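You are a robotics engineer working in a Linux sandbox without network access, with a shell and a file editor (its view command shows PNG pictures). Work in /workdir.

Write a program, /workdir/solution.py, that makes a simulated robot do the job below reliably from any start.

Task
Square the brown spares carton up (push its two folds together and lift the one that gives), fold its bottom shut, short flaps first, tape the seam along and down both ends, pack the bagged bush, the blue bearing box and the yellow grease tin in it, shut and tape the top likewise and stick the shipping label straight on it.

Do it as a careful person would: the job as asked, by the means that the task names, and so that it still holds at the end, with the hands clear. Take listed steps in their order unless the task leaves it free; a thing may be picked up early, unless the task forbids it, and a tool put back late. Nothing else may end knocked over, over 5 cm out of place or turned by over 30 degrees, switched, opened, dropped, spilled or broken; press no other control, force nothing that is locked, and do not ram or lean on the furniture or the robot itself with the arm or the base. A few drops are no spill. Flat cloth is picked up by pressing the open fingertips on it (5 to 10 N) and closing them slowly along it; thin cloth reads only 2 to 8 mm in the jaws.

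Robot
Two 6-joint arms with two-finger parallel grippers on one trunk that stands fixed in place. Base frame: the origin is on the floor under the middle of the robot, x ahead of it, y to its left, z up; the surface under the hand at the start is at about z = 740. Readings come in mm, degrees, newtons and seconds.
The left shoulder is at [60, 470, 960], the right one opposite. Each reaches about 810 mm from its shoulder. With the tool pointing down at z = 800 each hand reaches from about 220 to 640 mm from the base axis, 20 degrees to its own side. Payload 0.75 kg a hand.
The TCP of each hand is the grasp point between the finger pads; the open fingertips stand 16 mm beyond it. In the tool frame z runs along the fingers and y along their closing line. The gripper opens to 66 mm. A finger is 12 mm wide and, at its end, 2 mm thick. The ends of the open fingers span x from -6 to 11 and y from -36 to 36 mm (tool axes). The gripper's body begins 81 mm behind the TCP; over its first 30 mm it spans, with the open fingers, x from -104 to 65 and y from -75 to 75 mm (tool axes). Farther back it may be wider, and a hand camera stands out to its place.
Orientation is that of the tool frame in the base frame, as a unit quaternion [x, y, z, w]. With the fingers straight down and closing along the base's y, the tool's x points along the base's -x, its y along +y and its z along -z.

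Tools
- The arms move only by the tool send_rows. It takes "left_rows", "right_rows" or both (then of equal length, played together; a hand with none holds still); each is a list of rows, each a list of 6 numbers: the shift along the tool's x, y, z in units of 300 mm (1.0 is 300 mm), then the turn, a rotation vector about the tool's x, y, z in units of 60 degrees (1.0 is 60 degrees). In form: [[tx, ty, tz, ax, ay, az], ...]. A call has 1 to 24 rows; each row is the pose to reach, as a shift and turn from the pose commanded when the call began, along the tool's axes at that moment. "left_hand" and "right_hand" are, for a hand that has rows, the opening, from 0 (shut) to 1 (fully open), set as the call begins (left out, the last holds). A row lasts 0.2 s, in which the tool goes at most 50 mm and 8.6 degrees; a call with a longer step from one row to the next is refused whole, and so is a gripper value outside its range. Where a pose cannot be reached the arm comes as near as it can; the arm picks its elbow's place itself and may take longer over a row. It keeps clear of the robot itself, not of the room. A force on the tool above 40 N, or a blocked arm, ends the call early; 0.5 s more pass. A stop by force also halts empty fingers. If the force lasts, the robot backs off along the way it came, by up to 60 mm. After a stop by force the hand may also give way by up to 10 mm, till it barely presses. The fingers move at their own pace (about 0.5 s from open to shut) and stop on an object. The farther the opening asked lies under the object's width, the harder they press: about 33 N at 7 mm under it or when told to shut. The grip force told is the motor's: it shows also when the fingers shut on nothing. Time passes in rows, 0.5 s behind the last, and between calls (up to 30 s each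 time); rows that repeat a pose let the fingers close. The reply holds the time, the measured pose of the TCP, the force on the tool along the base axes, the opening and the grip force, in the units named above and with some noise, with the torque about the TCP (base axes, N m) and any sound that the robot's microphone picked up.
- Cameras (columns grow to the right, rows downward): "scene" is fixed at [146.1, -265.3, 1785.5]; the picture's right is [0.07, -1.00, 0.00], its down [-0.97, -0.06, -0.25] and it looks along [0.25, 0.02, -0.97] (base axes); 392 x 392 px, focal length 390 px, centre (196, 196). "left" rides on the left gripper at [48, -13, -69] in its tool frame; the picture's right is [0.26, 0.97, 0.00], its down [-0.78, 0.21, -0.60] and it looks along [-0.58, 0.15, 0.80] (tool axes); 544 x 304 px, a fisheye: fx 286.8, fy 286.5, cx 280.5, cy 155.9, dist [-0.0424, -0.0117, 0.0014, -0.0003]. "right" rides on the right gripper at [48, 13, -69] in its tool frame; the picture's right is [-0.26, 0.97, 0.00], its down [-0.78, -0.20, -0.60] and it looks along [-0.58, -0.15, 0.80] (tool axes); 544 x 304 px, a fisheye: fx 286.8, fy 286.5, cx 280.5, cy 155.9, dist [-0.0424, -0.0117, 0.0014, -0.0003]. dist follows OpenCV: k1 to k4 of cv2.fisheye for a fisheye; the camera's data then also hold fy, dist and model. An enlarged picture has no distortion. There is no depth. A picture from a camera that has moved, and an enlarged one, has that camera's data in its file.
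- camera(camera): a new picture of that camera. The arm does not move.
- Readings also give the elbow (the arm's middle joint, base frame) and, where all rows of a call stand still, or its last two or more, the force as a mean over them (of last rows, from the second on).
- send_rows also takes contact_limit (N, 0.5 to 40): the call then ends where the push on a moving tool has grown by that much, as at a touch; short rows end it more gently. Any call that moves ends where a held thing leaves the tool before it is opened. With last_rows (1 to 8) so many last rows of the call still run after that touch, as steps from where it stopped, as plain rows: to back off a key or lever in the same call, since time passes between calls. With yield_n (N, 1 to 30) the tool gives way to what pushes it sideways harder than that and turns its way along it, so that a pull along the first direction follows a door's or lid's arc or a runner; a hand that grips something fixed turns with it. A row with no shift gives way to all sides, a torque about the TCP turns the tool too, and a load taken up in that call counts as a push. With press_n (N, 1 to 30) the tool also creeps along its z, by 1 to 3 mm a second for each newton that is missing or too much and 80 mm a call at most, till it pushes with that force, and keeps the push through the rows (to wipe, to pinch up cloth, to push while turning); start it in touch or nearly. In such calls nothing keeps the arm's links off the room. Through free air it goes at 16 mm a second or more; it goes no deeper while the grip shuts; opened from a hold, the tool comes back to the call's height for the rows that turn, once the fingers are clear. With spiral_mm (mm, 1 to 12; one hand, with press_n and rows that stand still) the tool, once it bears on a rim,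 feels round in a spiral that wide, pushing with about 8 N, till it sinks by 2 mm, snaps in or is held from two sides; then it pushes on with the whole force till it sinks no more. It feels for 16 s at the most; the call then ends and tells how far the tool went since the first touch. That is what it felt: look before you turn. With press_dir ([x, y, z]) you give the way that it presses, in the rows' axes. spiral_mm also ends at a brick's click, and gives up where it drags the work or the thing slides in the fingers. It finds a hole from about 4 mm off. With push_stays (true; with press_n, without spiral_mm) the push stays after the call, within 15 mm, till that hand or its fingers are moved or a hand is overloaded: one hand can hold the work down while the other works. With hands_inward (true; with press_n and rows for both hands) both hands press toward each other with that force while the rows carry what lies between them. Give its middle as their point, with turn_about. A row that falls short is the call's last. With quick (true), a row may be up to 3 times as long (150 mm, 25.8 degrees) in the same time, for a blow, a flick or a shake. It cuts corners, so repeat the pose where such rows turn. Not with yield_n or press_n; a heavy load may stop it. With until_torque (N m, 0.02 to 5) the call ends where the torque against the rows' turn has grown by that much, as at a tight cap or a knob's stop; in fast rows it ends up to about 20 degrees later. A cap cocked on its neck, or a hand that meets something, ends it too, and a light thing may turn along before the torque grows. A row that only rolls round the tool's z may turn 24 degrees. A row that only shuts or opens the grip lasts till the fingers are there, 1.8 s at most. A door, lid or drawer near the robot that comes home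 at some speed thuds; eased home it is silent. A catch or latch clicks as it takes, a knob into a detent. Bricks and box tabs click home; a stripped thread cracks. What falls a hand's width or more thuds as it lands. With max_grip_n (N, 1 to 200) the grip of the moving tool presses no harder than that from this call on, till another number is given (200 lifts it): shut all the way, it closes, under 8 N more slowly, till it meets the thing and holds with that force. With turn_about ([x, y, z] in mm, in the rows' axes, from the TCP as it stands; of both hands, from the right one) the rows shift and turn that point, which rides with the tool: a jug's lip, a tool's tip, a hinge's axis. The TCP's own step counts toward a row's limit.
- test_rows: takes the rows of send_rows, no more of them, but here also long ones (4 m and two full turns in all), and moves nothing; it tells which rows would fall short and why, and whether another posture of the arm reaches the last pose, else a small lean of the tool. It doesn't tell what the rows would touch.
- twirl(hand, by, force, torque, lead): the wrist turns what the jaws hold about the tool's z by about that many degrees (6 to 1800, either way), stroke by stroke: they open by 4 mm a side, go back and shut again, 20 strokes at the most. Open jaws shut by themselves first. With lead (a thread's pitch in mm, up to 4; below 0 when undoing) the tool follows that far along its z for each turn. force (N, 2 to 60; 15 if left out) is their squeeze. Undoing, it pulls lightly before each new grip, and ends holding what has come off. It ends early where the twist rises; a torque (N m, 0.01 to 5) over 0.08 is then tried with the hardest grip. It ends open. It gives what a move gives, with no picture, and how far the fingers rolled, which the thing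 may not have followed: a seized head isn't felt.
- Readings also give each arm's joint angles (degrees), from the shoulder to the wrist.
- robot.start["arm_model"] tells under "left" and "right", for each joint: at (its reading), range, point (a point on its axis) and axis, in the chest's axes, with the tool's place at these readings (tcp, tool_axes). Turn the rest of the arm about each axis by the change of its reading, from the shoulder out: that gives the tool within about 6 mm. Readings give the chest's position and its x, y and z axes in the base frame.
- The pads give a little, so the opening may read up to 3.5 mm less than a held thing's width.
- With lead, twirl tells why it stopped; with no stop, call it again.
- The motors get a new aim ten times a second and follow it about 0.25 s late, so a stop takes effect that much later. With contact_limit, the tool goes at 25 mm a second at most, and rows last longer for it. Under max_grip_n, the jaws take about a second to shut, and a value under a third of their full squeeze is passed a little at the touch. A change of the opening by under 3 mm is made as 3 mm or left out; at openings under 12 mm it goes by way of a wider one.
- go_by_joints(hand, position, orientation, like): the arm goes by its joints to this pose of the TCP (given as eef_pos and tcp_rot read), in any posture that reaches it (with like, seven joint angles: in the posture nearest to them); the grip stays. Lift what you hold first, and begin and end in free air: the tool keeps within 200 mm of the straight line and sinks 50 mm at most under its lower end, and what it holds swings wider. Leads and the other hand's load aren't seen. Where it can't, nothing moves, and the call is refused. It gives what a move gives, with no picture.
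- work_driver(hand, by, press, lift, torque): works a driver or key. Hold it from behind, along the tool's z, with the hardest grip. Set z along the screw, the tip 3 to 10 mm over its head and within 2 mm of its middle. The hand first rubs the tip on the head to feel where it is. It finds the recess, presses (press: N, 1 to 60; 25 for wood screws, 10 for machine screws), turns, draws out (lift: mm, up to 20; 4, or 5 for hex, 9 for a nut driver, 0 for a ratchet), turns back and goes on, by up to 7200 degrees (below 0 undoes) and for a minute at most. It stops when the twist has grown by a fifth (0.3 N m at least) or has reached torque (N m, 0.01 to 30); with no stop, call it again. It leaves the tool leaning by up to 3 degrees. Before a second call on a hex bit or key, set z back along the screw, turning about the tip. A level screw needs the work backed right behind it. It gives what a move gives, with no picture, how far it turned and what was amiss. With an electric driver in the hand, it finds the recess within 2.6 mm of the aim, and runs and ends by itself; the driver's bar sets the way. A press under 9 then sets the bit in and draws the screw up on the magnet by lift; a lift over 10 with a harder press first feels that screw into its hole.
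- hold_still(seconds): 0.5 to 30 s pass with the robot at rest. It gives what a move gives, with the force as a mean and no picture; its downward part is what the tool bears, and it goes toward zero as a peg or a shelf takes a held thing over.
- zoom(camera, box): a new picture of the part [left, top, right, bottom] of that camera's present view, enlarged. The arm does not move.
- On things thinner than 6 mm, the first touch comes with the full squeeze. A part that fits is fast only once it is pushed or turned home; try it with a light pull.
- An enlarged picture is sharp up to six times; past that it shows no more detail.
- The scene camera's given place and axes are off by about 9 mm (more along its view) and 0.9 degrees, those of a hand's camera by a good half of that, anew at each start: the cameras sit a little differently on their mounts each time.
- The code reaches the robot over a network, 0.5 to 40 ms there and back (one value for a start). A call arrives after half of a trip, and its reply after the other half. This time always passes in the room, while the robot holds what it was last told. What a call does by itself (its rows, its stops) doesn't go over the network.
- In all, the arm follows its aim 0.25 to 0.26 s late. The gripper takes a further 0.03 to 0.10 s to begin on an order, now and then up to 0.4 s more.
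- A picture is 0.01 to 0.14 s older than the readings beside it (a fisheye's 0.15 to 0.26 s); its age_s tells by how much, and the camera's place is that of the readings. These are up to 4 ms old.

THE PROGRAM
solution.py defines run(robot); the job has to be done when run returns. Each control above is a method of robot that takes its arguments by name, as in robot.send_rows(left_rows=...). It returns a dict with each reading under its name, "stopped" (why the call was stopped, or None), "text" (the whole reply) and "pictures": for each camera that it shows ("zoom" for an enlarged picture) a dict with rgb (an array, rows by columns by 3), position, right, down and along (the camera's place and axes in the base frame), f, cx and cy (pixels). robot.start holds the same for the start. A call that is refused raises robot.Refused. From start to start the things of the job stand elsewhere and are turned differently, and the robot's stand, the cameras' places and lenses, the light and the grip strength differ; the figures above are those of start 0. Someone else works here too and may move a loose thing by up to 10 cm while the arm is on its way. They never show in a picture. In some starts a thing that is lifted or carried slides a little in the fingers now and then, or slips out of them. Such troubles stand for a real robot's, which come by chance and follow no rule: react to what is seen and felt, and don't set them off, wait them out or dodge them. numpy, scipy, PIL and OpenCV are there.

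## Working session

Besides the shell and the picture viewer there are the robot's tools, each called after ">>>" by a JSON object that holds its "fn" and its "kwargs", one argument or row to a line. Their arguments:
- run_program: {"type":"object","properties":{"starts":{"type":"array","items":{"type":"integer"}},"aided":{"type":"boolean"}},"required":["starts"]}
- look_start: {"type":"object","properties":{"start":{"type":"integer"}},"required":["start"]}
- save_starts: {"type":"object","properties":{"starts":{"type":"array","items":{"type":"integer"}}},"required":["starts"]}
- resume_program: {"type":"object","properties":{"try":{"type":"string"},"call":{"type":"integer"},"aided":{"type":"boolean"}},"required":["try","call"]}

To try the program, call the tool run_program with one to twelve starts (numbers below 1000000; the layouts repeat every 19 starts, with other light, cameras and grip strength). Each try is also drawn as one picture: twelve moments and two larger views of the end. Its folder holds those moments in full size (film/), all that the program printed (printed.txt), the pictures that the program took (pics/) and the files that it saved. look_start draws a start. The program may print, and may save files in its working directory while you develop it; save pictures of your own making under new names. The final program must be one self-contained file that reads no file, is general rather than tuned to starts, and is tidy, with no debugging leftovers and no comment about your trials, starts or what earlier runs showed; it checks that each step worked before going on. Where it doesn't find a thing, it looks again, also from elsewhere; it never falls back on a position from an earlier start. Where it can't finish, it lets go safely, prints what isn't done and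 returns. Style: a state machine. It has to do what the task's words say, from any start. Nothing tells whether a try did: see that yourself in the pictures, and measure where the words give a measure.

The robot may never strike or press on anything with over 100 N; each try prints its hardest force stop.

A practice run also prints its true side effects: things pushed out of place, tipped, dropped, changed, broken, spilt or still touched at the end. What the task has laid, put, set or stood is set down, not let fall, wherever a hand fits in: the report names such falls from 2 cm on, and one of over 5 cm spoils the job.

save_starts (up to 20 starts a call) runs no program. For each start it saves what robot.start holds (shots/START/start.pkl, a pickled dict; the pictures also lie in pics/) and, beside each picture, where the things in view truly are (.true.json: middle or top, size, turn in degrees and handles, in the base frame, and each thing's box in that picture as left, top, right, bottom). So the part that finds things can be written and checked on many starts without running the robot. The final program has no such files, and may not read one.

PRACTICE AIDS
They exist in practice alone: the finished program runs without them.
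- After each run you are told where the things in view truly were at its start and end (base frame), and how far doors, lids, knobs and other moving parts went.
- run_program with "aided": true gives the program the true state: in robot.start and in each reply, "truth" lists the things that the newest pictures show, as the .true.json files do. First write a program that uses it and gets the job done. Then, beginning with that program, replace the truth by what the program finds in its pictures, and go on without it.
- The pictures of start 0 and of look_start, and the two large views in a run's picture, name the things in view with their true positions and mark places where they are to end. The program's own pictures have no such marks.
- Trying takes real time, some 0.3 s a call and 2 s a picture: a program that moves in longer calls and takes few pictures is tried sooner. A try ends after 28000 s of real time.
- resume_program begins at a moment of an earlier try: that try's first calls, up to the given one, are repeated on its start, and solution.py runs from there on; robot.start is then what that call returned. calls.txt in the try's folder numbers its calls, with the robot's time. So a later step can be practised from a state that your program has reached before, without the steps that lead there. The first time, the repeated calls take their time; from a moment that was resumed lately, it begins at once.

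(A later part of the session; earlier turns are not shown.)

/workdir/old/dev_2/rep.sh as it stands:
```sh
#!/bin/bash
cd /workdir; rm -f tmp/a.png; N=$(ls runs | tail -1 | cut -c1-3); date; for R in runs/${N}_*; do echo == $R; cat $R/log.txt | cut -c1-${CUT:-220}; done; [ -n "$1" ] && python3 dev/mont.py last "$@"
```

```bash
cd /workdir; cat dev/p3_see.py dev/p6_find.py
```

```text
# ---------------------------------------------------------------- pictures

LENS = {hand: facing(V(47.8, 12.8 * s, -69.4), V(-0.578, -0.153 * s, 0.802), V(-0.775, -0.206 * s, -0.597))
        for hand, s in SIGN.items()}
SIGHT = {hand: unit(LENS[hand][:3, 2] + V(0.25, 0, 0.1)) for hand in HANDS}  # where the fingers hide least


def remount(on_tool, mount):
    return shift(*(on_tool[:3, 3] + mount[:3])) @ turn(*mount[3:]) @ shift(*-on_tool[:3, 3]) @ on_tool


def opened(mask, size=3):
    return cv2.morphologyEx(mask.astype(np.uint8), cv2.MORPH_OPEN, np.ones((size, size), np.uint8)) > 0


def grown(mask, size):
    return cv2.dilate(mask.astype(np.uint8), np.ones((size, size), np.uint8)) > 0


def crossings(score, where, most):
    """Some of the sub-pixel places at which the score changes its sign."""
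    found = []
    for axis in (0, 1):
        after = np.roll(score, -1, axis)
        hit = where & (score * after < 0)
        hit[-1, :] = hit[:, -1] = False
        y, x = np.nonzero(hit)
        t = score[hit] / (score[hit] - after[hit])
        found.append(np.c_[x + t * axis, y + t * (1 - axis)] + 0.5)
    return np.random.default_rng(0).permutation(np.vstack(found))[:most]


def tint(rgb):
    """Factors for red, green and blue that make the green mat in this picture grey."""
    image = cv2.blur(rgb.astype(np.float32), (3, 3)).reshape(-1, 3) + 2
    red, _, blue = np.log(image / image[:, 1:2]).T
    mat = (red < -0.17) & (red > -0.55) & (blue < -0.05) & (blue > -0.45) & (image[:, 1] > 45)
    return np.exp(-V(np.median(red[mat]), 0, np.median(blue[mat]))) if mat.sum() > 500 else V(1.38, 1, 1.23)


# least and most red, least and most blue (as logs of their ratio to green), least brightness; all against the mat
COLOURS = {'mat': (-0.16, 0.13, -0.2, 0.16, 0.25), 'card': (0.4, 0.78, -0.4, 0.0, 0.3), 'tape': (0.56, 0.98, -1.9, -0.4, 0.25),
           'red': (1.0, 3, -0.4, 0.5, 0.1), 'yellow': (0.2, 0.56, -4, -0.35, 1.0), 'blue': (-1.5, 0.2, 0.42, 2, 0.2),
           'pale': (0.16, 0.45, 0.04, 0.33, 0.8), 'white': (0.16, 0.45, 0.0, 0.33, 1.2)}


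class View:
    """A picture with its camera."""

    def __init__(self, data, balance=1.0):
        self.rgb, self.balance = data['rgb'], balance
        self.pose = shift(*data['position'])
        self.pose[:3, :3] = Rotation.from_matrix(np.column_stack([data[k] for k in ('right', 'down', 'along')])).as_matrix()
        self.f = V(data['f'], data.get('fy', data['f']))
        self.centre = V(data['cx'], data['cy'])
        self.dist = data.get('dist')

    def bend(self, angle):
        return 1 + sum(k * angle ** (2 * i + 2) for i, k in enumerate(self.dist))

    def project(self, points):
        p = apply(inv(self.pose), points)
        r = norm(p[..., :2], axis=-1, keepdims=True) + 1e-9
        angle = np.minimum(np.arctan2(r, p[..., 2:]), 1.4)
        return self.centre + self.f * p[..., :2] / r * (np.tan(angle) if self.dist is None else angle * self.bend(angle))

    def rays(self, pixels):
        """Unit directions of pixels in the camera's own axes."""
        xy = (np.asarray(pixels, float) - self.centre) / self.f
        r = norm(xy, axis=-1, keepdims=True) + 1e-9
        angle = np.arctan(r)
        if self.dist is not None:
            for _ in range(9):
                angle = r / self.bend(np.minimum(angle, 1.4))
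        return np.concatenate([xy / r * np.sin(angle), np.cos(angle)], -1)

    @cached_property
    def image(self):
        return (cv2.GaussianBlur(self.rgb.astype(np.float32), (0, 0), 0.7) + 2) * self.balance

    @cached_property
    def masks(self):
        level = self.image[..., 1]
        red, blue = np.log(self.image[..., 0] / level), np.log(self.image[..., 2] / level)
        hues = {name: (red > c[0]) & (red < c[1]) & (blue > c[2]) & (blue < c[3]) for name, c in COLOURS.items()}
        table = (hues['mat'] | hues['card']) & (level > 30)
        usual = np.median(level[table]) if table.mean() > 0.03 else 110
        masks = {name: hue & (level > COLOURS[name][4] * usual) for name, hue in hues.items()}
        return dict(masks, bright=(level > 0.6 * usual) & ~masks['mat'] & ~masks['card'])

    def mask(self, *colours):
        return np.any([self.masks[name] for name in colours], axis=0)

    def at(self, points, *colours):
        """How much the picture has these colours where the points appear; without colours, whether they appear."""
        u = (self.project(points) - 0.5).reshape(-1, 2)
        mask = self.mask(*colours) if colours else self.rgb.max(2) > 3
        return ndimage.map_coordinates(mask.astype(np.float32), u.T[::-1], order=1).reshape(np.shape(points)[:-1])

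    def outline(self, colours, ground=(), most=300):
        """Rays to the places where these colours meet those of the ground, or any other."""
        thing = opened(self.mask(*colours))
        ground = opened(self.mask(*ground)) if ground else ~ndimage.binary_fill_holes(thing)
        thing, ground = (cv2.GaussianBlur(mask.astype(np.float32), (0, 0), 1.5) for mask in (thing, ground))
        return self.rays(crossings(thing - ground, (thing > 0.08) & (ground > 0.08), most))

    def card_outline(self, most=400):
        """Rays to the places where card meets the mat."""
        near = grown(opened(self.mask('card')), 7) & grown(opened(self.mask('mat')), 7)
        return self.rays(crossings(self.image[..., 0] - 1.33 * self.image[..., 1], near, most))

    def misses(self, rays, pose, quads):
        """Pixels by which each ray misses the outline of the quads at this pose."""
        return outside(rays, apply(inv(self.pose) @ pose, quads)) * self.f[0]


def grid(frame, length, width, step):
    """Points in rows and columns on the frame's xy plane."""
    x, y = np.mgrid[-length / 2:length / 2 + 1e-6:step, -width / 2:width / 2 + 1e-6:step]
    return apply(frame, np.dstack([x, y, 0 * x]))


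def patches(mask):
    """The mask's connected parts, the largest first."""
    labels, count = ndimage.label(mask)
    return [labels == i + 1 for i in np.argsort(-np.bincount(labels.ravel())[1:])[:8]]


def rectangle(points):
    """Middle, size and turn (within 45 degrees) of the least rectangle round points in a plane."""
    middle, size, yaw = cv2.minAreaRect(points[:, :2].astype(np.float32))
    return V(*middle), V(*size)[::1 if abs(wrap(yaw, 180)) <= 45 else -1], wrap(yaw, 90)


def outside(rays, quads):
    """Angle by which each ray from the origin misses the union of the quads; below 0 inside."""
    normals = np.cross(quads, np.roll(quads, -1, 1))
    normals /= norm(normals, axis=2, keepdims=True) + 1e-12
    middle = quads.mean(1)
    middle /= norm(middle, axis=1, keepdims=True)
    normals *= -np.sign(np.einsum('qed,qd->qe', normals, middle))[..., None]
    by_edges = (rays @ normals.reshape(-1, 3).T).reshape(len(rays), len(quads), 4).max(2)
    spread = np.arccos(np.einsum('qed,qd->qe', quads / norm(quads, axis=2, keepdims=True), middle).min(1).clip(-1, 1))
    return np.maximum(by_edges, np.arccos((rays @ middle.T).clip(-1, 1)) - spread).min(1)


def slopes(function, x, step=1e-3):
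    value = function(x)
    return value, np.column_stack([(function(x + d) - value) / step for d in step * np.eye(len(x))])


def robust_fit(misses, spread, widest=16.0):
    """Parameters of about this spread that make most misses (px) vanish; their covariance; the share that fits."""
    x, spread = np.zeros(len(spread)), np.asarray(spread, float)
    for scale in np.geomspace(widest, 0.5, 6):
        for _ in range(6):
            e, J = slopes(lambda v: misses(v * spread), x)
            weight = 60 / max(len(e), 1) / (scale ** 2 + e ** 2)
            H = J.T @ (J * weight[:, None]) + np.eye(len(x))
            change = np.linalg.solve(H, J.T @ (weight * e) + x)
            x = x - change
            if np.abs(J @ change).max(initial=0) < 0.15 * scale:
                break
    return x * spread, inv(H) * np.outer(spread, spread), np.sum(np.abs(e) < 1.2) / max(len(e), 1)


# ---------------------------------------------------------------- the carton's shape

LENGTH, WIDTH, CARD, FLAP = 240.0, 170.0, 3.7, 86.0
HALF_HEIGHT = (46.8, 50.8)  # of the short and of the long walls
END, BACK = LENGTH / 2 + CARD, WIDTH / 2 + CARD  # from the middle to the outer face of a short and of a long wall
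OPEN_END, SHUT_END = HALF_HEIGHT[1] + FLAP, HALF_HEIGHT[1] + CARD  # from the middle to an open and to a shut end


def panels(angle=90.0, top=(0, 0, 0, 0), bottom=(0, 0, 0, 0)):
    """Both faces of all walls and flaps: x runs along the seam, z to the top; sides left, back, right, front."""
    across = WIDTH * V(-cos(angle), sin(angle), 0)
    corners = [X * LENGTH / 2 * i + across / 2 * j for i, j in ((1, -1), (1, 1), (-1, 1), (-1, -1))]
    quads = []
    for side in range(4):
        a, b = corners[side], corners[(side + 1) % 4]
        along = unit(b - a)
        out, up = V(along[1], -along[0], 0), Z * HALF_HEIGHT[side % 2]
        for face in (0, CARD):
            quads.append(np.array([a - up, b - up, b + up, a + up]) + out * face)
            for end, fold in ((1, top[side]), (-1, bottom[side])):
                hinge = end * up + out * CARD / 2 + (out * cos(fold) + end * Z * sin(fold)) * (face - CARD / 2)
                p, q, reach = a + 3 * along + hinge, b - 3 * along + hinge, FLAP * (end * Z * cos(fold) - out * sin(fold))
                quads.append([p, q, q + reach, p + reach])
    return np.array(quads)


def lying(x, y, yaw, angle):
    """Pose of the carton that lies on its front wall, whose middle is at x, y; yaw is the way to its top."""
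    return shift(x, y, TABLE + CARD) @ turn(z=yaw) @ facing((0, 0, 0), X, Z) @ shift(*V(-cos(angle), sin(angle), 0) * WIDTH / 2)


def box_faces(low, high):
    """The six faces of a box between two corners."""
    corners = V(*itertools.product(*zip(low, high)))
    return corners[[[0, 1, 3, 2], [4, 5, 7, 6], [0, 1, 5, 4], [2, 3, 7, 6], [0, 2, 6, 4], [1, 3, 7, 5]]]


def drum_faces(radius, low, high):
    """Faces that cover an upright cylinder: overlapping strips across its ends, and its sides."""
    strips = [apply(turn(z=a), box_faces((-radius, -radius * 0.134, low), (radius, radius * 0.134, high))[[0, 1, 4, 5]])
              for a in range(0, 180, 15)]
    return np.vstack(strips)


# ---------------------------------------------------------------- finding things
# A stance is a pose on the table under the standing carton's middle: x across the seam, y along it to the left.
# The pose of a thing to pack lies under its middle, the label's in its middle with x away from the robot.
# The gun's lies in its roll's middle: x runs to the roller's end, z is up while it lies on the table.

BOX, TIN, BUSH = 'blue bearing box', 'yellow grease tin', 'bagged bush'
ITEMS = {BUSH: (42, 40), BOX: (52, 22), TIN: (50, 30)}  # width, height
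LABEL, FEEDER_HEIGHT = V(114, 76), 75.0
GUN_LEVEL = TABLE + 29
GUN_HUB, GUN_ROLL = drum_faces(35.8, 23.4, 24.2), drum_faces(53.1, -24, 24.6)
GUN_RED = np.vstack([GUN_HUB, box_faces((-189, -37.5, -14), (-61.3, -16.5, 13.5))])  # hub and handle
ROOM = shift(450, -250, 0), 760, 1400  # where the table may be: middle, length, width


def share_in(values, inner, outer, step):
    """For each place of a grid, the mean of the values in a ring round it."""
    reach = int(outer / step)
    distance = np.hypot(*np.mgrid[-reach:reach + 1, -reach:reach + 1]) * step
    ring = (distance >= inner) & (distance <= outer)
    return cv2.filter2D(values, -1, ring / ring.sum(), borderType=cv2.BORDER_CONSTANT)


def find_table(views):
    """The table's outline, from the mat that these pictures show."""
    points = grid(shift(z=TABLE) @ ROOM[0], *ROOM[1:], 8)
    mat = opened(np.any([view.at(points, 'mat') > 0.5 for view in views], axis=0))
    mat &= patches(grown(mat, 7))[0]
    return cv2.convexHull(points[mat][:, :2].astype(np.float32))[:, 0].astype(float)


def inside(outline, points):
    """How far each point lies inside a convex outline."""
    along = np.roll(outline, -1, 0) - outline
    inward = np.c_[-along[:, 1], along[:, 0]] / norm(along, axis=1, keepdims=True)
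    return (np.asarray(points)[..., :2] @ inward.T - (outline * inward).sum(1)).min(-1)


def find_leaflet(view, label):
    """The foot of the white leaflet behind the carton, as points from right to left."""
    points = grid(level(700, -300), 440, 800, 5)
    white = opened(view.at(points, 'white', 'pale') > 0.5, 5) & (norm(view.project(points) - view.project(label[:3, 3]), axis=2) > 36)
    large = np.any([part for part in patches(white) if part.sum() > 500] + [white & False], axis=0)
    strips = [points[large & (np.abs(points[..., 1] - y) < 30)] for y in range(-660, 60, 60)]
    return [V(strip[:, 0].min(), y) for strip, y in zip(strips, range(-660, 60, 60)) if len(strip)]


def leaflet_blocks(foot):
    """The leaflet that leans back from this foot line, as an obstacle."""
    if len(foot) < 2:
        return []
    foot = np.array(foot)
    front = foot[foot[:, 0] < foot[:, 0].min() + 45]
    yaw = np.clip(-bearing([1, np.polyfit(front[:, 1], front[:, 0], 1)[0]]), -15, 15) if len(front) > 3 else 0
    frame = level(front[:, 0].mean(), front[:, 1].mean(), TABLE, yaw)
    return [block(frame @ turn(y=20) @ shift(40, 0, 140), 100, max(np.ptp(front[:, 1]) + 100, 520), 300)]


def spot_item(view, name, points, allowed=True, ground='mat'):
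    """The place in a grid (3 mm apart) that looks most like the thing; None if none does."""
    def share(inner, outer, *colours):
        return share_in(view.at(points, *colours), inner, outer, 3)

    sight = points.mean((0, 1)) - view.pose[:3, 3]
    radius, slant = ITEMS[name][0] / 2, min(ITEMS[name][1] / 2 * norm(sight[:2]) / abs(sight[2]), 30)
    ring = radius + 9 + 0.7 * slant, radius + 20 + 0.7 * slant
    if name == BUSH:
        like = (share(0, radius, 'pale') > 0.3) & (share(0, 45, 'blue', 'yellow') < 0.02) & (share(*ring, 'pale') < 0.2)
    else:
        like = share(0, radius, 'blue' if name == BOX else 'yellow') > 0.15
    score = share(0, radius, 'bright', 'blue') * (like & allowed & (share(*ring, ground) > (0.5 if name == BUSH else 0.25)))
    best = points.reshape(-1, 3)[score.argmax()]
    near = (score > score.max() - 0.1) & (norm(points - best, axis=2) < radius + 2 * slant)
    return points[near].mean(0) if score.max() > 0.45 else None


def find_item(view, name, table, near=None):
    width, height = ITEMS[name]
    area = (shift(z=TABLE) @ ROOM[0], *ROOM[1:]) if near is None else (level(*near[:2, 3]), 330, 330)
    points = grid(shift(z=height / 2) @ area[0], *area[1:], 3)
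    spot = spot_item(view, name, points, inside(table, points) > 15)
    if spot is None:
        return None
    half, rays = width / 2, view.outline(['bright', 'blue'], ['mat'], 3000)
    towards = apply(inv(view.pose), spot)
    rays = rays[norm(np.cross(rays, towards), axis=1) < half + 22][:150]
    shape = box_faces((-half, -half, 0), (half, half, height)) if name == BOX else drum_faces(half, 0, height)
    if len(rays) < 20:
        return level(*spot[:2])
    fits = []
    for yaw in (0, 30, 60) if name == BOX else (0,):
        change, _, share = robust_fit(lambda v: view.misses(rays, level(*spot[:2] + v[:2], TABLE, yaw + v[2]), shape) - v[3],
                                      (6, 6, 20 if name == BOX else 0.01, 1))
        fits.append((share, level(*spot[:2] + change[:2], TABLE, yaw + change[2])))
    share, pose = max(fits, key=lambda fit: fit[0])
    return pose if share > 0.35 else level(*spot[:2])


def find_gun(view, table):
    points = grid(shift(z=GUN_LEVEL + 25) @ ROOM[0], *ROOM[1:], 4)
    score = share_in(view.at(points, 'red'), 0, 34, 4) * (inside(table, points) > 0)
    score *= share_in(view.at(points, 'tape', 'yellow', 'card'), 39, 51, 4) > 0.25
    if score.max() < 0.5:
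        return None
    hub = points.reshape(-1, 3)[score.argmax(), :2]
    handle = grid(shift(-120, -27, 5), 110, 16, 4)
    share, yaw = max((view.at(apply(level(*hub, GUN_LEVEL, yaw), handle), 'red').mean(), yaw) for yaw in range(-180, 180, 3))
    if share < 0.4:
        return None
    rays = view.outline(['red'], ['mat', 'tape', 'yellow'], 200)
    change, _, share = robust_fit(lambda v: view.misses(rays, level(*hub + v[:2], GUN_LEVEL, yaw + v[2]), GUN_RED) - v[3], (8, 8, 5, 0.7))
    return level(*hub + change[:2], GUN_LEVEL, yaw + change[2]) if share > 0.4 else None


def gun_in_hand(view, tool, grip):
    """The hand's pose on the gun, from the hub and the roll that its camera shows; None if they are not near."""
    parts = []
    for rays, shape in ((view.outline(['red'], most=3000), GUN_HUB), (view.outline(['tape', 'card'], ['mat', 'pale'], 3000), GUN_ROLL)):
        parts.append((rays[np.abs(view.misses(rays, tool @ inv(grip), shape)) < 50][:100], shape))
    if len(parts[0][0]) < 50:
        return None
    change, _, share = robust_fit(lambda v: np.concatenate([view.misses(rays, tool @ small(v) @ inv(grip), shape) for rays, shape in parts]),
                                  (4, 1.5, 3, 1, 8, 1.5), 30)
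    return grip @ inv(small(change)) if share > 0.4 else None


def find_label(view, frame, length, width):
    """The label, where it lies in the xy plane of the frame."""
    for step in (3, 1):
        points = grid(np.eye(4), length, width, step)
        white = ndimage.binary_fill_holes(opened(grown(view.at(apply(frame, points), 'white') > 0.4, 3), 1))
        found = [rectangle(points[part]) for part in patches(opened(white, 24 // step))]
        found = [(middle, yaw + 90 * (size[0] < size[1])) for middle, size, yaw in found
                 if np.abs(np.sort(size)[::-1] - 2 * step - LABEL).max() < 6 + 3 * step]
        if not found:
            return None
        frame, length, width = frame @ level(*found[0][0], 0, wrap(found[0][1], 180)), 160, 120
    return frame


def find_tube(view, place, angles):
    """x, y, yaw and corner angle of the carton that lies near this place; None if it is not seen."""
    rays, fits = view.card_outline(), []
    for angle in angles:
        guess = V(*place[:3], angle)
        change, _, share = robust_fit(lambda v: view.misses(rays, lying(*guess + v), panels(angle + v[3])), (25, 25, 6, 15), 30)
        fits.append((share, guess + change))
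    share, found = max(fits, key=lambda fit: fit[0])
    return found if share > 0.55 and len(rays) > 100 else None


def find_stance(view, guess, top, folds):
    """The stance of the carton that stands near the guess with its upper flaps at about these folds, or None."""
    lower = (0 if top > 150 else 90,) * 4
    rays, loose = view.card_outline(), np.where(np.less(folds, 45), 6, 0.01)

    def fit(start):
        def misses(v):
            body = start @ level(*v[:2], top - CARD - HALF_HEIGHT[1], 90 + v[2])
            return view.misses(rays, body, panels(90 + v[3], folds + v[4:], lower))
        change, _, share = robust_fit(misses, (25, 25, 10, 3, *loose), 30)
        return share, start @ level(*change[:2], 0, change[2])

    if len(rays) < 100:
        return None
    share, stance = fit(guess)
    if share < 0.7:
        share, stance = max([(share, stance)] + [fit(guess @ level(70 * cos(a), 70 * sin(a), 0, yaw))
                                                 for a in range(0, 360, 60) for yaw in (-15, 15)], key=lambda entry: entry[0])
    say('   STANCE', stance[:2, 3], round(heading(stance), 1), 'share %.2f' % share, len(rays))  # DEV
    return stance if share > 0.5 else None


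def taped(view, frame, length):
    """The share of a line along the frame's x axis that the picture shows under tape."""
    return np.mean(view.at(grid(frame, length, 24, 4), 'tape').mean(1) > 0.5)
```

```bash
cd /workdir; cat dev/mk.sh; cat dev/first.py; cat dev/harness.py 2>/dev/null || ls dev; cat dev/rep.sh; for r in 070_start3 070_start13 070_start0 070_start5 070_start7; do echo == $r; grep -E "long [0-9]|SHOW longs|longs|hold" runs/$r/log.txt | cut -c1-190 | head -24; done
```

```text
#!/bin/bash
# mk.sh ['python lines'] [checkpoint.pkl ...]
cd /workdir; cat dev/p[0-9]_*.py dev/harness.py > solution.py
X="$1"; shift
echo "CK=[" >> solution.py; for f in "$@"; do echo "'$(base64 -w0 $f)'," >> solution.py; done; echo "]" >> solution.py
python3 dev/cache.py >> solution.py; if [ -f "$X" ]; then cat "$X"; else echo "$X"; fi >> solution.py; python3 -m py_compile solution.py
STOP_AT=lambda job,name: sum(job.troubles.values())>job.__dict__.setdefault('t0',sum(job.troubles.values()))

# ================= DEV HARNESS
import pickle, base64, traceback, time
np.set_printoptions(precision=1, suppress=True, linewidth=250)
LOG=open('log.txt','w')
def say(*a): print(*a,file=LOG,flush=True)
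class Spy:
    def __init__(s,robot,n=0): s.r=robot; s.n=n; s.start=robot.start; s.Refused=robot.Refused; s.truth={t['name']:t for t in robot.start.get('truth') or []}; s.fresh=[]; s.t=0
    def __getattr__(s,k):
        f=getattr(s.r,k)
        def call(**kw):
            s.n+=1
            r=f(**kw); s.t=r.get('t',s.t); s.text=r.get('text')
            if r.get('truth'): s.fresh=r['truth']; s.truth.update({t['name']:t for t in r['truth']})
            if r.get('stopped'): say('  STOP #%d'%s.n,r['stopped'][:160])
            for key in r:
                if 'sound' in key and r[key]: say('  SOUND #%d'%s.n,r[key])
            return r
        return call
def pack(o):
    if type(o).__name__ in('Arm','View','Rig','Job'): return ('@',type(o).__name__,pack(o.__dict__))
    if type(o) is dict: return {k:pack(v) for k,v in o.items() if k not in('robot','image','masks')}
    return o
def unpack(o):
    if isinstance(o,tuple) and len(o)==3 and isinstance(o[0],str) and o[0]=='@':
        x=globals()[o[1]].__new__(globals()[o[1]]); x.__dict__.update(unpack(o[2])); return x
    if type(o) is dict: return {k:unpack(v) for k,v in o.items()}
    return o
def save(job,name):
    g=job.rig; job.t=g.robot.t; p=pack(job); p[2]['rig'][2]['scene_given']=dict(g.scene_given,rgb=None)
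    pickle.dump((g.robot.n,p,name),open('ck_%03d_%s.pkl'%(g.robot.n,name),'wb'))
def begin(robot):
    global Rig
    real=Rig
    if CK: Rig=lambda robot: None
    job=Job(Spy(robot)); state='survey'; Rig=real
    if CK:
        sig=lambda r: V(*r['left_eef_pos'],*r['right_eef_pos'],*r['left_joint angles'],*r['right_joint angles'],*V(*r['left_force']),*V(*r['right_force']))
        here=sig(robot.start)
        n,p,state=min((pickle.loads(base64.b64decode(c)) for c in CK),key=lambda c:norm(sig(c[1][2]['rig'][2]['reading'])-here)+1000*(abs(c[1][2].get('t',robot.start['t'])-robot.start['t'])>3))
        fresh=job.__dict__; job=unpack(p); job.__dict__={**fresh,**job.__dict__}
        g=job.rig; far=norm(sig(g.reading)-here); g.robot=Spy(robot,n); g.note(robot.start); say('resumed',state,n,round(far,1))
    elif CACHE:
        g=job.rig; here=V(*robot.start['left_eef_pos'],*robot.start['right_eef_pos'])
        for sig,S,arms,sm,place in pickle.loads(base64.b64decode(KNOWN)):
            if norm(sig-here)<1:
                for h in HANDS: g.arm[h].offset,g.arm[h].mount,g.arm[h].base=arms[h]
                g.scene_mount=sm; job.calibrated=True
    return job,state
def show(g,tag='',hands=HANDS):
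    for h in hands:
        P,A=g.pose(h),g.aim(h)
        say(f'#{g.robot.n} {tag} {h[0]} p',P[:3,3].round().astype(int),'e',P[:3,3]-A[:3,3],'F',g.force(h).round().astype(int),'w',g.width(h),'q',g.arm[h].read.round().astype(int))
def keep(v,name):
    if PICS: cv2.imwrite(name+'.png',v.rgb[:,:,::-1]); pickle.dump(pack(v),open(name+'.pkl','wb'))
    return v
def tr(g,tag=''):
    out=[]
    for t in sorted(g.robot.fresh,key=lambda t:t['name']):
        n=t['name'].replace('brown spares ','').replace('carton ','')
        if 'now' in t and abs(t['now'])>2.5: out.append(''.join(w[0] for w in n.split())+f"={t['now']:.0f}")
        elif n in('carton',) or 'tape' in n: out.append(f"{n[-6:]}@{V(*t['centre']).astype(int)} y{t.get('yaw')} t{t.get('tilt')}")
    if out: say('   TRUTH',tag,' '.join(out))
def pic(g,name,p=(340,-170,900),size=520):
    if not PICS: return
    v=g.look(V(*p),size); v.truth=g.robot.fresh; keep(v,name); tr(g,name)
def walls(g): pass
def check_stance(job):
    g=job.rig; t={t['name']:t for t in g.robot.fresh}.get('brown spares carton')
    if t:
        S=level(*t['centre'][:2],TABLE,t['yaw']+90)@shift(86.85*(1 if job.top>150 else -1))
        say('   stance err',local(S,job.stance)[[0,1,5]]); tr(g)
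def check_item(job,name):
    t={t['name']:t for t in job.rig.robot.fresh}.get(name); P=job.items[name]
    say('   ITEM',name[:6],P[:2,3].round(),*(['err',P[:2,3]-t['centre'][:2],round(wrap(heading(P)-t['yaw'],90))*(name==BOX),'z',t['foot_top_z'],'tilt',t['tilt']] if t else []))
def check_gun(job):
    t={t['name']:t for t in job.rig.robot.fresh}.get('red tape gun')
    say('   GUN',job.gun[:2,3].round(),round(heading(job.gun)),*(['err',local(level(*t['centre'],t['yaw'])@shift(38,10),job.gun)[[0,1,5]]] if t else []))
def check_label(job,frame):
    t={t['name']:t for t in job.rig.robot.fresh}.get('shipping label')
    if t: say('   LABEL true',apply(inv(frame),t['centre']),round(wrap(t['yaw']-heading(frame),90)),t['tilt'],t['foot_top_z'])
def inhand(g,H):
    if not PICS: return
    G=g.pose('right')@inv(H); g.look(G[:3,3],400)
    for t in g.robot.fresh:
        if 'gun' in t['name']:
            a=apply(inv(G),V(*t['centre']))-V(-38,-10,0); b=apply(inv(G),V(*t['handles'][0]))-V(-131.4,-27,0)
            say('   INHAND mid',a,'handle',b,'roller~',a+(a-b)*1.5,'w',g.width('right'),g.reading['right_grasp_force'])
STOP_AT=None; CACHE=True; PICS=True
def run(robot):
    job,name=begin(robot); state=getattr(job,name); g=job.rig
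    visits=Counter()
    while state and visits[state]<VISITS:
        visits[state]+=1
        save(job,state.__name__); say('==',state.__name__,'#%d'%g.robot.n,'t',round(g.robot.t))
        if STOP_AT and STOP_AT(job,state.__name__): break
        try: state=state()
        except Trouble as trouble:
            say('TROUBLE',state.__name__,trouble,'|',' < '.join('%s:%d'%(f.name,f.lineno) for f in traceback.extract_tb(trouble.__traceback__)[:0:-1]))
            try: state=job.recover(state,trouble)
            except Exception: say(traceback.format_exc()); print('EXC'); break
        except Exception: say(traceback.format_exc()); print('EXC'); break
        if state and state.__name__=='survey' and job.calibrated:
            pickle.dump((V(*robot.start['left_eef_pos'],*robot.start['right_eef_pos']),{h:(a.offset,a.mount,a.base) for h,a in g.arm.items()},g.scene_mount,job.place),open('cal.pkl','wb'))
    left=[step for step in STEPS if step not in job.done]; say('END t',round(g.robot.t),'calls',g.robot.n,left,dict(job.troubles))
    print('Not done: '+'; '.join(left) if left else 'Done.')
_see,_look=Rig.see,Rig.look
def _keep(g,v,tag):
    if PICS and hasattr(g.robot,'fresh'): v.truth=g.robot.fresh; keep(v,'v%03d%s'%(g.robot.n,tag))
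    return v
Rig.see=lambda g,c: _keep(g,_see(g,c),c[0])
Rig.look=lambda g,p,s: _keep(g,_look(g,p,s),'z')
#!/bin/bash
# rep.sh run : short report of each start of a run
for d in /workdir/runs/$1_*; do echo "--- $(basename $d)"; grep -E "^(TROUBLE|END|TAPE|LABEL|ASTRAY|NUDGE|Traceback|[A-Za-z]*Error|  STOP|  SOUND)" $d/log.txt | grep -v "held thing left the tool; the c" | cut -c1-${2:-190}; done
== 070_start3
== fold_longs #147 t 209
   long 10 lag [-7.1  0.6] extra [0. 0.] [76.8 11.2 68.3] [-85.6  47.2  63.2]
   long 30 lag [-4.3 -3.1] extra [-1.   0.1] [54.9 11.6 55.2] [-59.9  46.9  49. ]
   long 50 lag [ 2.3 -3.6] extra [-1.  -0.4] [48.9  9.9 38.3] [-44.3  47.3  34.6]
   long 70 lag [ 5.  -5.3] extra [-0.6 -1. ] [47.4  8.4 22.5] [-31.   47.4  17.3]
   long 90 lag [ 7.3 -0.9] extra [ 0.2 -1. ] [63.   3.5 10.4] [-23.8  46.8   2. ]
   long 90 lag [ 7.  -1.2] extra [ 1.4 -1. ] [63.8  2.7 10.2] [-23.2  46.5   1.7]
   long 90 lag [ 6.  -1.2] extra [ 2.6 -1. ] [65.3  3.   9.1] [-23.2  46.5   1.7]
#160 longs l p [ 419 -133  953] e [37.9 22.4  6. ] F [ 6  2 16] w 0.0 q [ 61  45  53 -16  35  24]
#160 longs r p [ 337 -172  945] e [ 0.5 -4.  -1.2] F [-7 -6 10] w 0.0 q [  23   21  100   55   84 -128]
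#164 hold l p [ 332 -101  942] e [15.4  9.9 -5. ] F [ 3  2 12] w 66.0 q [ 68  32  79 -29  27  39]
#164 hold r p [ 330 -239 1023] e [-0.2 -0.8 -3.1] F [1 1 0] w 0.0 q [  14   10  101   51   97 -124]
== 070_start13
== fold_longs #151 t 217
   long 10 lag [-1.1 -1.9] extra [0. 0.] [84.3  9.2 60.6] [-83.2  48.   61.6]
   long 30 lag [-7.  -3.5] extra [-0.2 -0.3] [57.4 11.  45.8] [-59.6  48.   49. ]
   long 50 lag [ 8.6 -3.7] extra [-1.  -0.9] [60.4 10.1 37.2] [-44.3  48.   34.5]
   long 50 lag [ 7.5 -4.6] extra [ 0.4 -1. ] [60.5 10.  35.7] [-42.8  47.9  34.5]
   long 50 lag [ 4.4 -4.6] extra [ 1.7 -1. ] [57.1 10.5 34.5] [-42.8  47.9  34.5]
   long 70 lag [ 2.  -5.7] extra [ 2.4 -1. ] [43.4 11.4 20.7] [-30.8  46.6  17. ]
   long 90 lag [ 4.  10.6] extra [ 2.7 -1. ] [64.1  7.6  6.9] [-18.5  46.7  13.6]
   long 90 lag [ 3.3 10.4] extra [3.4 0.8] [64.6  7.4  6.3] [-17.9  46.4  13.4]
   long 90 lag [ 3.3 10.4] extra [4.  2.5] [64.6  7.4  6.3] [-17.9  46.4  13.4]
#166 longs l p [ 401 -127  951] e [37.5 20.8  3.3] F [ 6  4 14] w 0.0 q [ 63  45  51 -10  40  12]
#166 longs r p [ 322 -155  956] e [ 4.1 -1.7 10.4] F [-7 -6 23] w 0.0 q [  27   15  108   57   74 -123]
#170 hold l p [314 -89 943] e [ 8.8  7.1 -4.6] F [ 2  1 12] w 66.1 q [ 69  30  80 -18  28  22]
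#170 hold r p [ 301 -224 1023] e [-1.6 -1.7 -2.8] F [ 2  1 -1] w 0.0 q [  18    2  111   51   87 -116]
== fold_longs #241 t 378
   long 10 lag [-31.7  -4.7] extra [0. 0.] [54.2 13.7 52.1] [-81.1  46.5  58.3]
   long 30 lag [-21.2  -6.1] extra [-1.  -0.8] [47.7 15.2 33.6] [-59.3  44.4  44.3]
   long 50 lag [-15.   -5.6] extra [-1. -1.] [35.4 15.9 26.7] [-41.1  45.2  34.4]
   long 70 lag [3.5 3.6] extra [-1. -1.] [48.4 13.7 20.4] [-26.9  46.   28.1]
   long 90 lag [12.2 17.7] extra [-0.4 -0.4] [59.1  8.5 15.4] [-13.5  48.2  20.8]
   long 90 lag [12.3 17.4] extra [1.6 2.6] [59.3  8.5 15.4] [-12.7  48.1  20.5]
   long 90 lag [12.  16.6] extra [3.7 5.5] [59.2  8.3 15.2] [-12.4  48.   19.7]
TROUBLE fold_longs a long flap does not go down | expect:113 < fold_long_flaps:1451 < fold_longs:2032
== fold_longs #280 t 450
== 070_start0
== fold_longs #157 t 231
   long 10 lag [-9.  -2.3] extra [0. 0.] [75.9 12.1 62.1] [-82.7  48.6  63.2]
   long 30 lag [-5.8 -2.9] extra [-1.  -0.4] [57.  12.3 48.5] [-59.5  48.3  50.2]
   long 50 lag [ 6.4 -4.8] extra [-1.  -0.9] [52.2 10.6 41.1] [-43.3  48.5  33.8]
   long 50 lag [ 5.  -4.9] extra [ 0.1 -1. ] [51.2 10.6 40.1] [-43.   48.3  33.9]
   long 70 lag [-5.3 -3.7] extra [ 0.9 -1. ] [34.4 11.9 16. ] [-30.1  48.8  19.4]
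   long 90 lag [-3.  -0.5] extra [ 0. -1.] [32.2 11.5 -0.2] [-22.2  49.4   2.5]
#169 longs l p [ 372 -149  945] e [ 8.7  6.8 -3. ] F [-2  4 12] w 0.0 q [65 48 47 -7 42 12]
#169 longs r p [ 316 -162  945] e [-0.8 -1.1 -0.5] F [-2 -1 10] w 0.0 q [  26   15  110   57   75 -119]
#173 hold l p [312 -99 945] e [ 5.8  4.2 -2.8] F [ 4 -4 14] w 66.0 q [ 69  31  78 -15  28  22]
#173 hold r p [ 300 -230 1024] e [-0.5 -0.1 -2. ] F [ 3  1 -1] w 0.0 q [  17    1  112   51   88 -114]
== fold_longs #381 t 620
   long 10 lag [-7.1 -2.3] extra [0. 0.] [77.6 12.  64. ] [-82.4  48.9  64.1]
   long 30 lag [-5.6 -4. ] extra [-1.  -0.4] [55.2 12.2 52.2] [-58.3  48.7  50. ]
   long 50 lag [ 9.9 -3.9] extra [-1. -1.] [52.8 13.  45.1] [-42.6  48.2  35.5]
   long 50 lag [ 1.2 -4.4] extra [ 0.6 -1. ] [46.9 14.1 38.7] [-42.3  48.1  35.1]
   long 70 lag [-3.5 -3.2] extra [ 0.9 -1. ] [30.1 15.2 19.5] [-29.9  48.3  20. ]
   long 90 lag [-4.2 -2. ] extra [ 0.3 -1. ] [26.3 14.7 -1.4] [-21.8  48.5   0.9]
#393 longs l p [ 367 -156  862] e [ 3.   6.1 -4.2] F [-2  6 10] w 0.0 q [64 53 52  3 31 -3]
#393 longs r p [ 317 -162  862] e [-0.2 -1.6 -2. ] F [-2 -1  8] w 0.0 q [  26   23  118 -114  -60   49]
#397 hold l p [318 -98 861] e [ 4.   4.  -4.5] F [ 4 -3 11] w 66.0 q [66 38 82  2 16 -1]
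#397 hold r p [ 292 -227  944] e [ 0.8 -0.1  0.5] F [ 2  1 -1] w 0.0 q [  18    5  126 -123  -71   56]
== fold_longs #448 t 742
   long 10 lag [-38.2  -3.3] extra [0. 0.] [49.  13.2 44.5] [-81.9  46.3  61.4]
== 070_start5
== fold_longs #157 t 234
   long 10 lag [-5.2 -1.1] extra [0. 0.] [79.2 11.3 65.6] [-83.9  49.1  62.7]
   long 30 lag [-6.6 -3.3] extra [-0.9 -0.2] [52.9 12.4 54.1] [-59.1  48.4  49.9]
   long 50 lag [ 3.7 -4.7] extra [-1.  -0.7] [46.  11.3 42.7] [-42.3  48.7  34.6]
   long 70 lag [-1.8 -5.1] extra [-0.4 -1. ] [35.6 12.1 19.4] [-29.5  47.6  18.1]
   long 90 lag [-1.1 -1.6] extra [-0.7 -1. ] [22.8 11.4  1.9] [-20.   48.5   1.4]
#168 longs l p [ 399 -153  946] e [ 0.7  2.1 -1.1] F [ 0 -2  9] w 0.0 q [ 64  50  46 -12  38  11]
#168 longs r p [ 354 -163  944] e [ 1.5 -0.7 -1.6] F [-2 -1  8] w 0.0 q [  23   22  100   56   81 -119]
#172 hold l p [ 340 -102  945] e [ 1.1  2.8 -2.3] F [ 0  1 14] w 66.0 q [ 68  33  77 -23  25  23]
#172 hold r p [ 339 -233 1023] e [ 0.3 -0.7 -2.8] F [2 1 0] w 0.0 q [  15    9  102   51   94 -115]
== fold_longs #401 t 664
   long 10 lag [-4.5 -2.6] extra [0. 0.] [80.4 11.6 63. ] [-82.3  48.9  63.8]
   long 30 lag [-6.2 -3.1] extra [-0.7 -0.4] [54.9 12.1 51.4] [-59.6  48.3  49.7]
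   long 50 lag [ 9.3 -3.1] extra [-1.  -0.9] [52.  11.6 45.1] [-43.5  48.5  35.8]
   long 50 lag [ 7.7 -3.6] extra [ 0.6 -1. ] [50.8 11.7 44. ] [-43.   48.4  35.5]
   long 50 lag [ 7.  -3.6] extra [ 1.8 -1. ] [50.5 12.  43.2] [-43.   48.4  35.5]
   long 70 lag [-11.2  -3.7] extra [ 3. -1.] [30.  14.9 11.3] [-30.   48.7  19.4]
   long 90 lag [-3.9 -2.7] extra [ 1.1 -1. ] [27.9 13.6 -1. ] [-20.5  48.6   0.2]
#414 longs l p [ 403 -152  862] e [ 4.4  6.3 -3.9] F [-1  4 13] w 0.0 q [63 58 44 -5 37  1]
#414 longs r p [ 353 -162  861] e [ 1.  -0.9 -2.7] F [-2 -1  8] w 0.0 q [  23   30  106 -119  -66   51]
#418 hold l p [349 -99 862] e [ 5.7  3.5 -3.7] F [ 4 -5 11] w 65.6 q [ 65  41  77 -13  20   9]
#418 hold r p [ 332 -229  942] e [-0.9  0.6 -1.9] F [ 2  1 -1] w 0.0 q [  15   14  113 -126  -76   55]
== 070_start7
== fold_longs #176 t 260
   long 10 lag [-5.8 -1.2] extra [0. 0.] [78.2 11.3 68.2] [-84.   48.1  62.7]
   long 30 lag [-8.4 -4.4] extra [-1.  -0.2] [52.3 12.3 51.6] [-58.5  47.9  49. ]
   long 50 lag [ 1.5 -4.3] extra [-1.  -0.9] [49.7 11.  36.7] [-43.1  47.9  34.7]
   long 70 lag [ 1.4 -4.9] extra [-0.7 -1. ] [38.7 10.4 21.6] [-28.9  48.1  18.6]
   long 90 lag [-1.9 -0.9] extra [-0.5 -1. ] [22.  10.9  1. ] [-20.3  48.6   2. ]
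#187 longs l p [ 389 -154  945] e [ 0.3  1.2 -1.9] F [ 1 -2  9] w 0.0 q [ 67  49  49 -18  38  14]
#187 longs r p [ 345 -164  945] e [ 1.3 -0.8 -0.9] F [-2 -1 10] w 0.0 q [  24   20  102   56   80 -124]
#191 hold l p [ 331 -103  945] e [ 2.   2.2 -2.2] F [ 1  1 13] w 65.9 q [ 70  32  78 -30  26  28]
#191 hold r p [ 330 -235 1023] e [-0.1 -2.5 -2.8] F [ 0  1 -1] w 0.0 q [  15    8  104   51   93 -120]
== fold_longs #387 t 633
   long 10 lag [-4.4 -2. ] extra [0. 0.] [80.2 10.5 65. ] [-82.8  48.4  63.2]
   long 30 lag [-3.9 -3.3] extra [-0.7 -0.3] [56.7 10.7 53. ] [-58.6  48.1  50.8]
   long 50 lag [ 7.9 -4.1] extra [-1.  -0.9] [51.3 11.5 43.8] [-41.3  48.6  36.3]
   long 50 lag [ 3.  -4.2] extra [ 0.3 -1. ] [47.2 12.9 40.7] [-40.7  48.6  36.7]
   long 70 lag [-12.7  -3. ] extra [ 0.8 -1. ] [19.  13.7 13.6] [-29.9  48.1  20.2]
   long 90 lag [-4.  -1.7] extra [-1. -1.] [15.9 12.1 -1.1] [-22.4  48.8   1.1]
#399 longs l p [ 385 -159  861] e [-5.4 -0.5 -4. ] F [0 0 6] w 0.0 q [65 55 54 -2 27 -8]
#399 longs r p [ 344 -161  862] e [-0.8 -1.5 -1.7] F [-1  0  8] w 0.0 q [  24   27  111 -115  -64   45]
#403 hold l p [340 -97 861] e [ 1.3  2.6 -3.5] F [ 0 -2 14] w 65.9 q [66 39 83 -5 12 -4]
#403 hold r p [ 320 -226  943] e [-0.5 -0.  -1.1] F [1 1 0] w 0.0 q [  16   10  119 -123  -74   51]
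```

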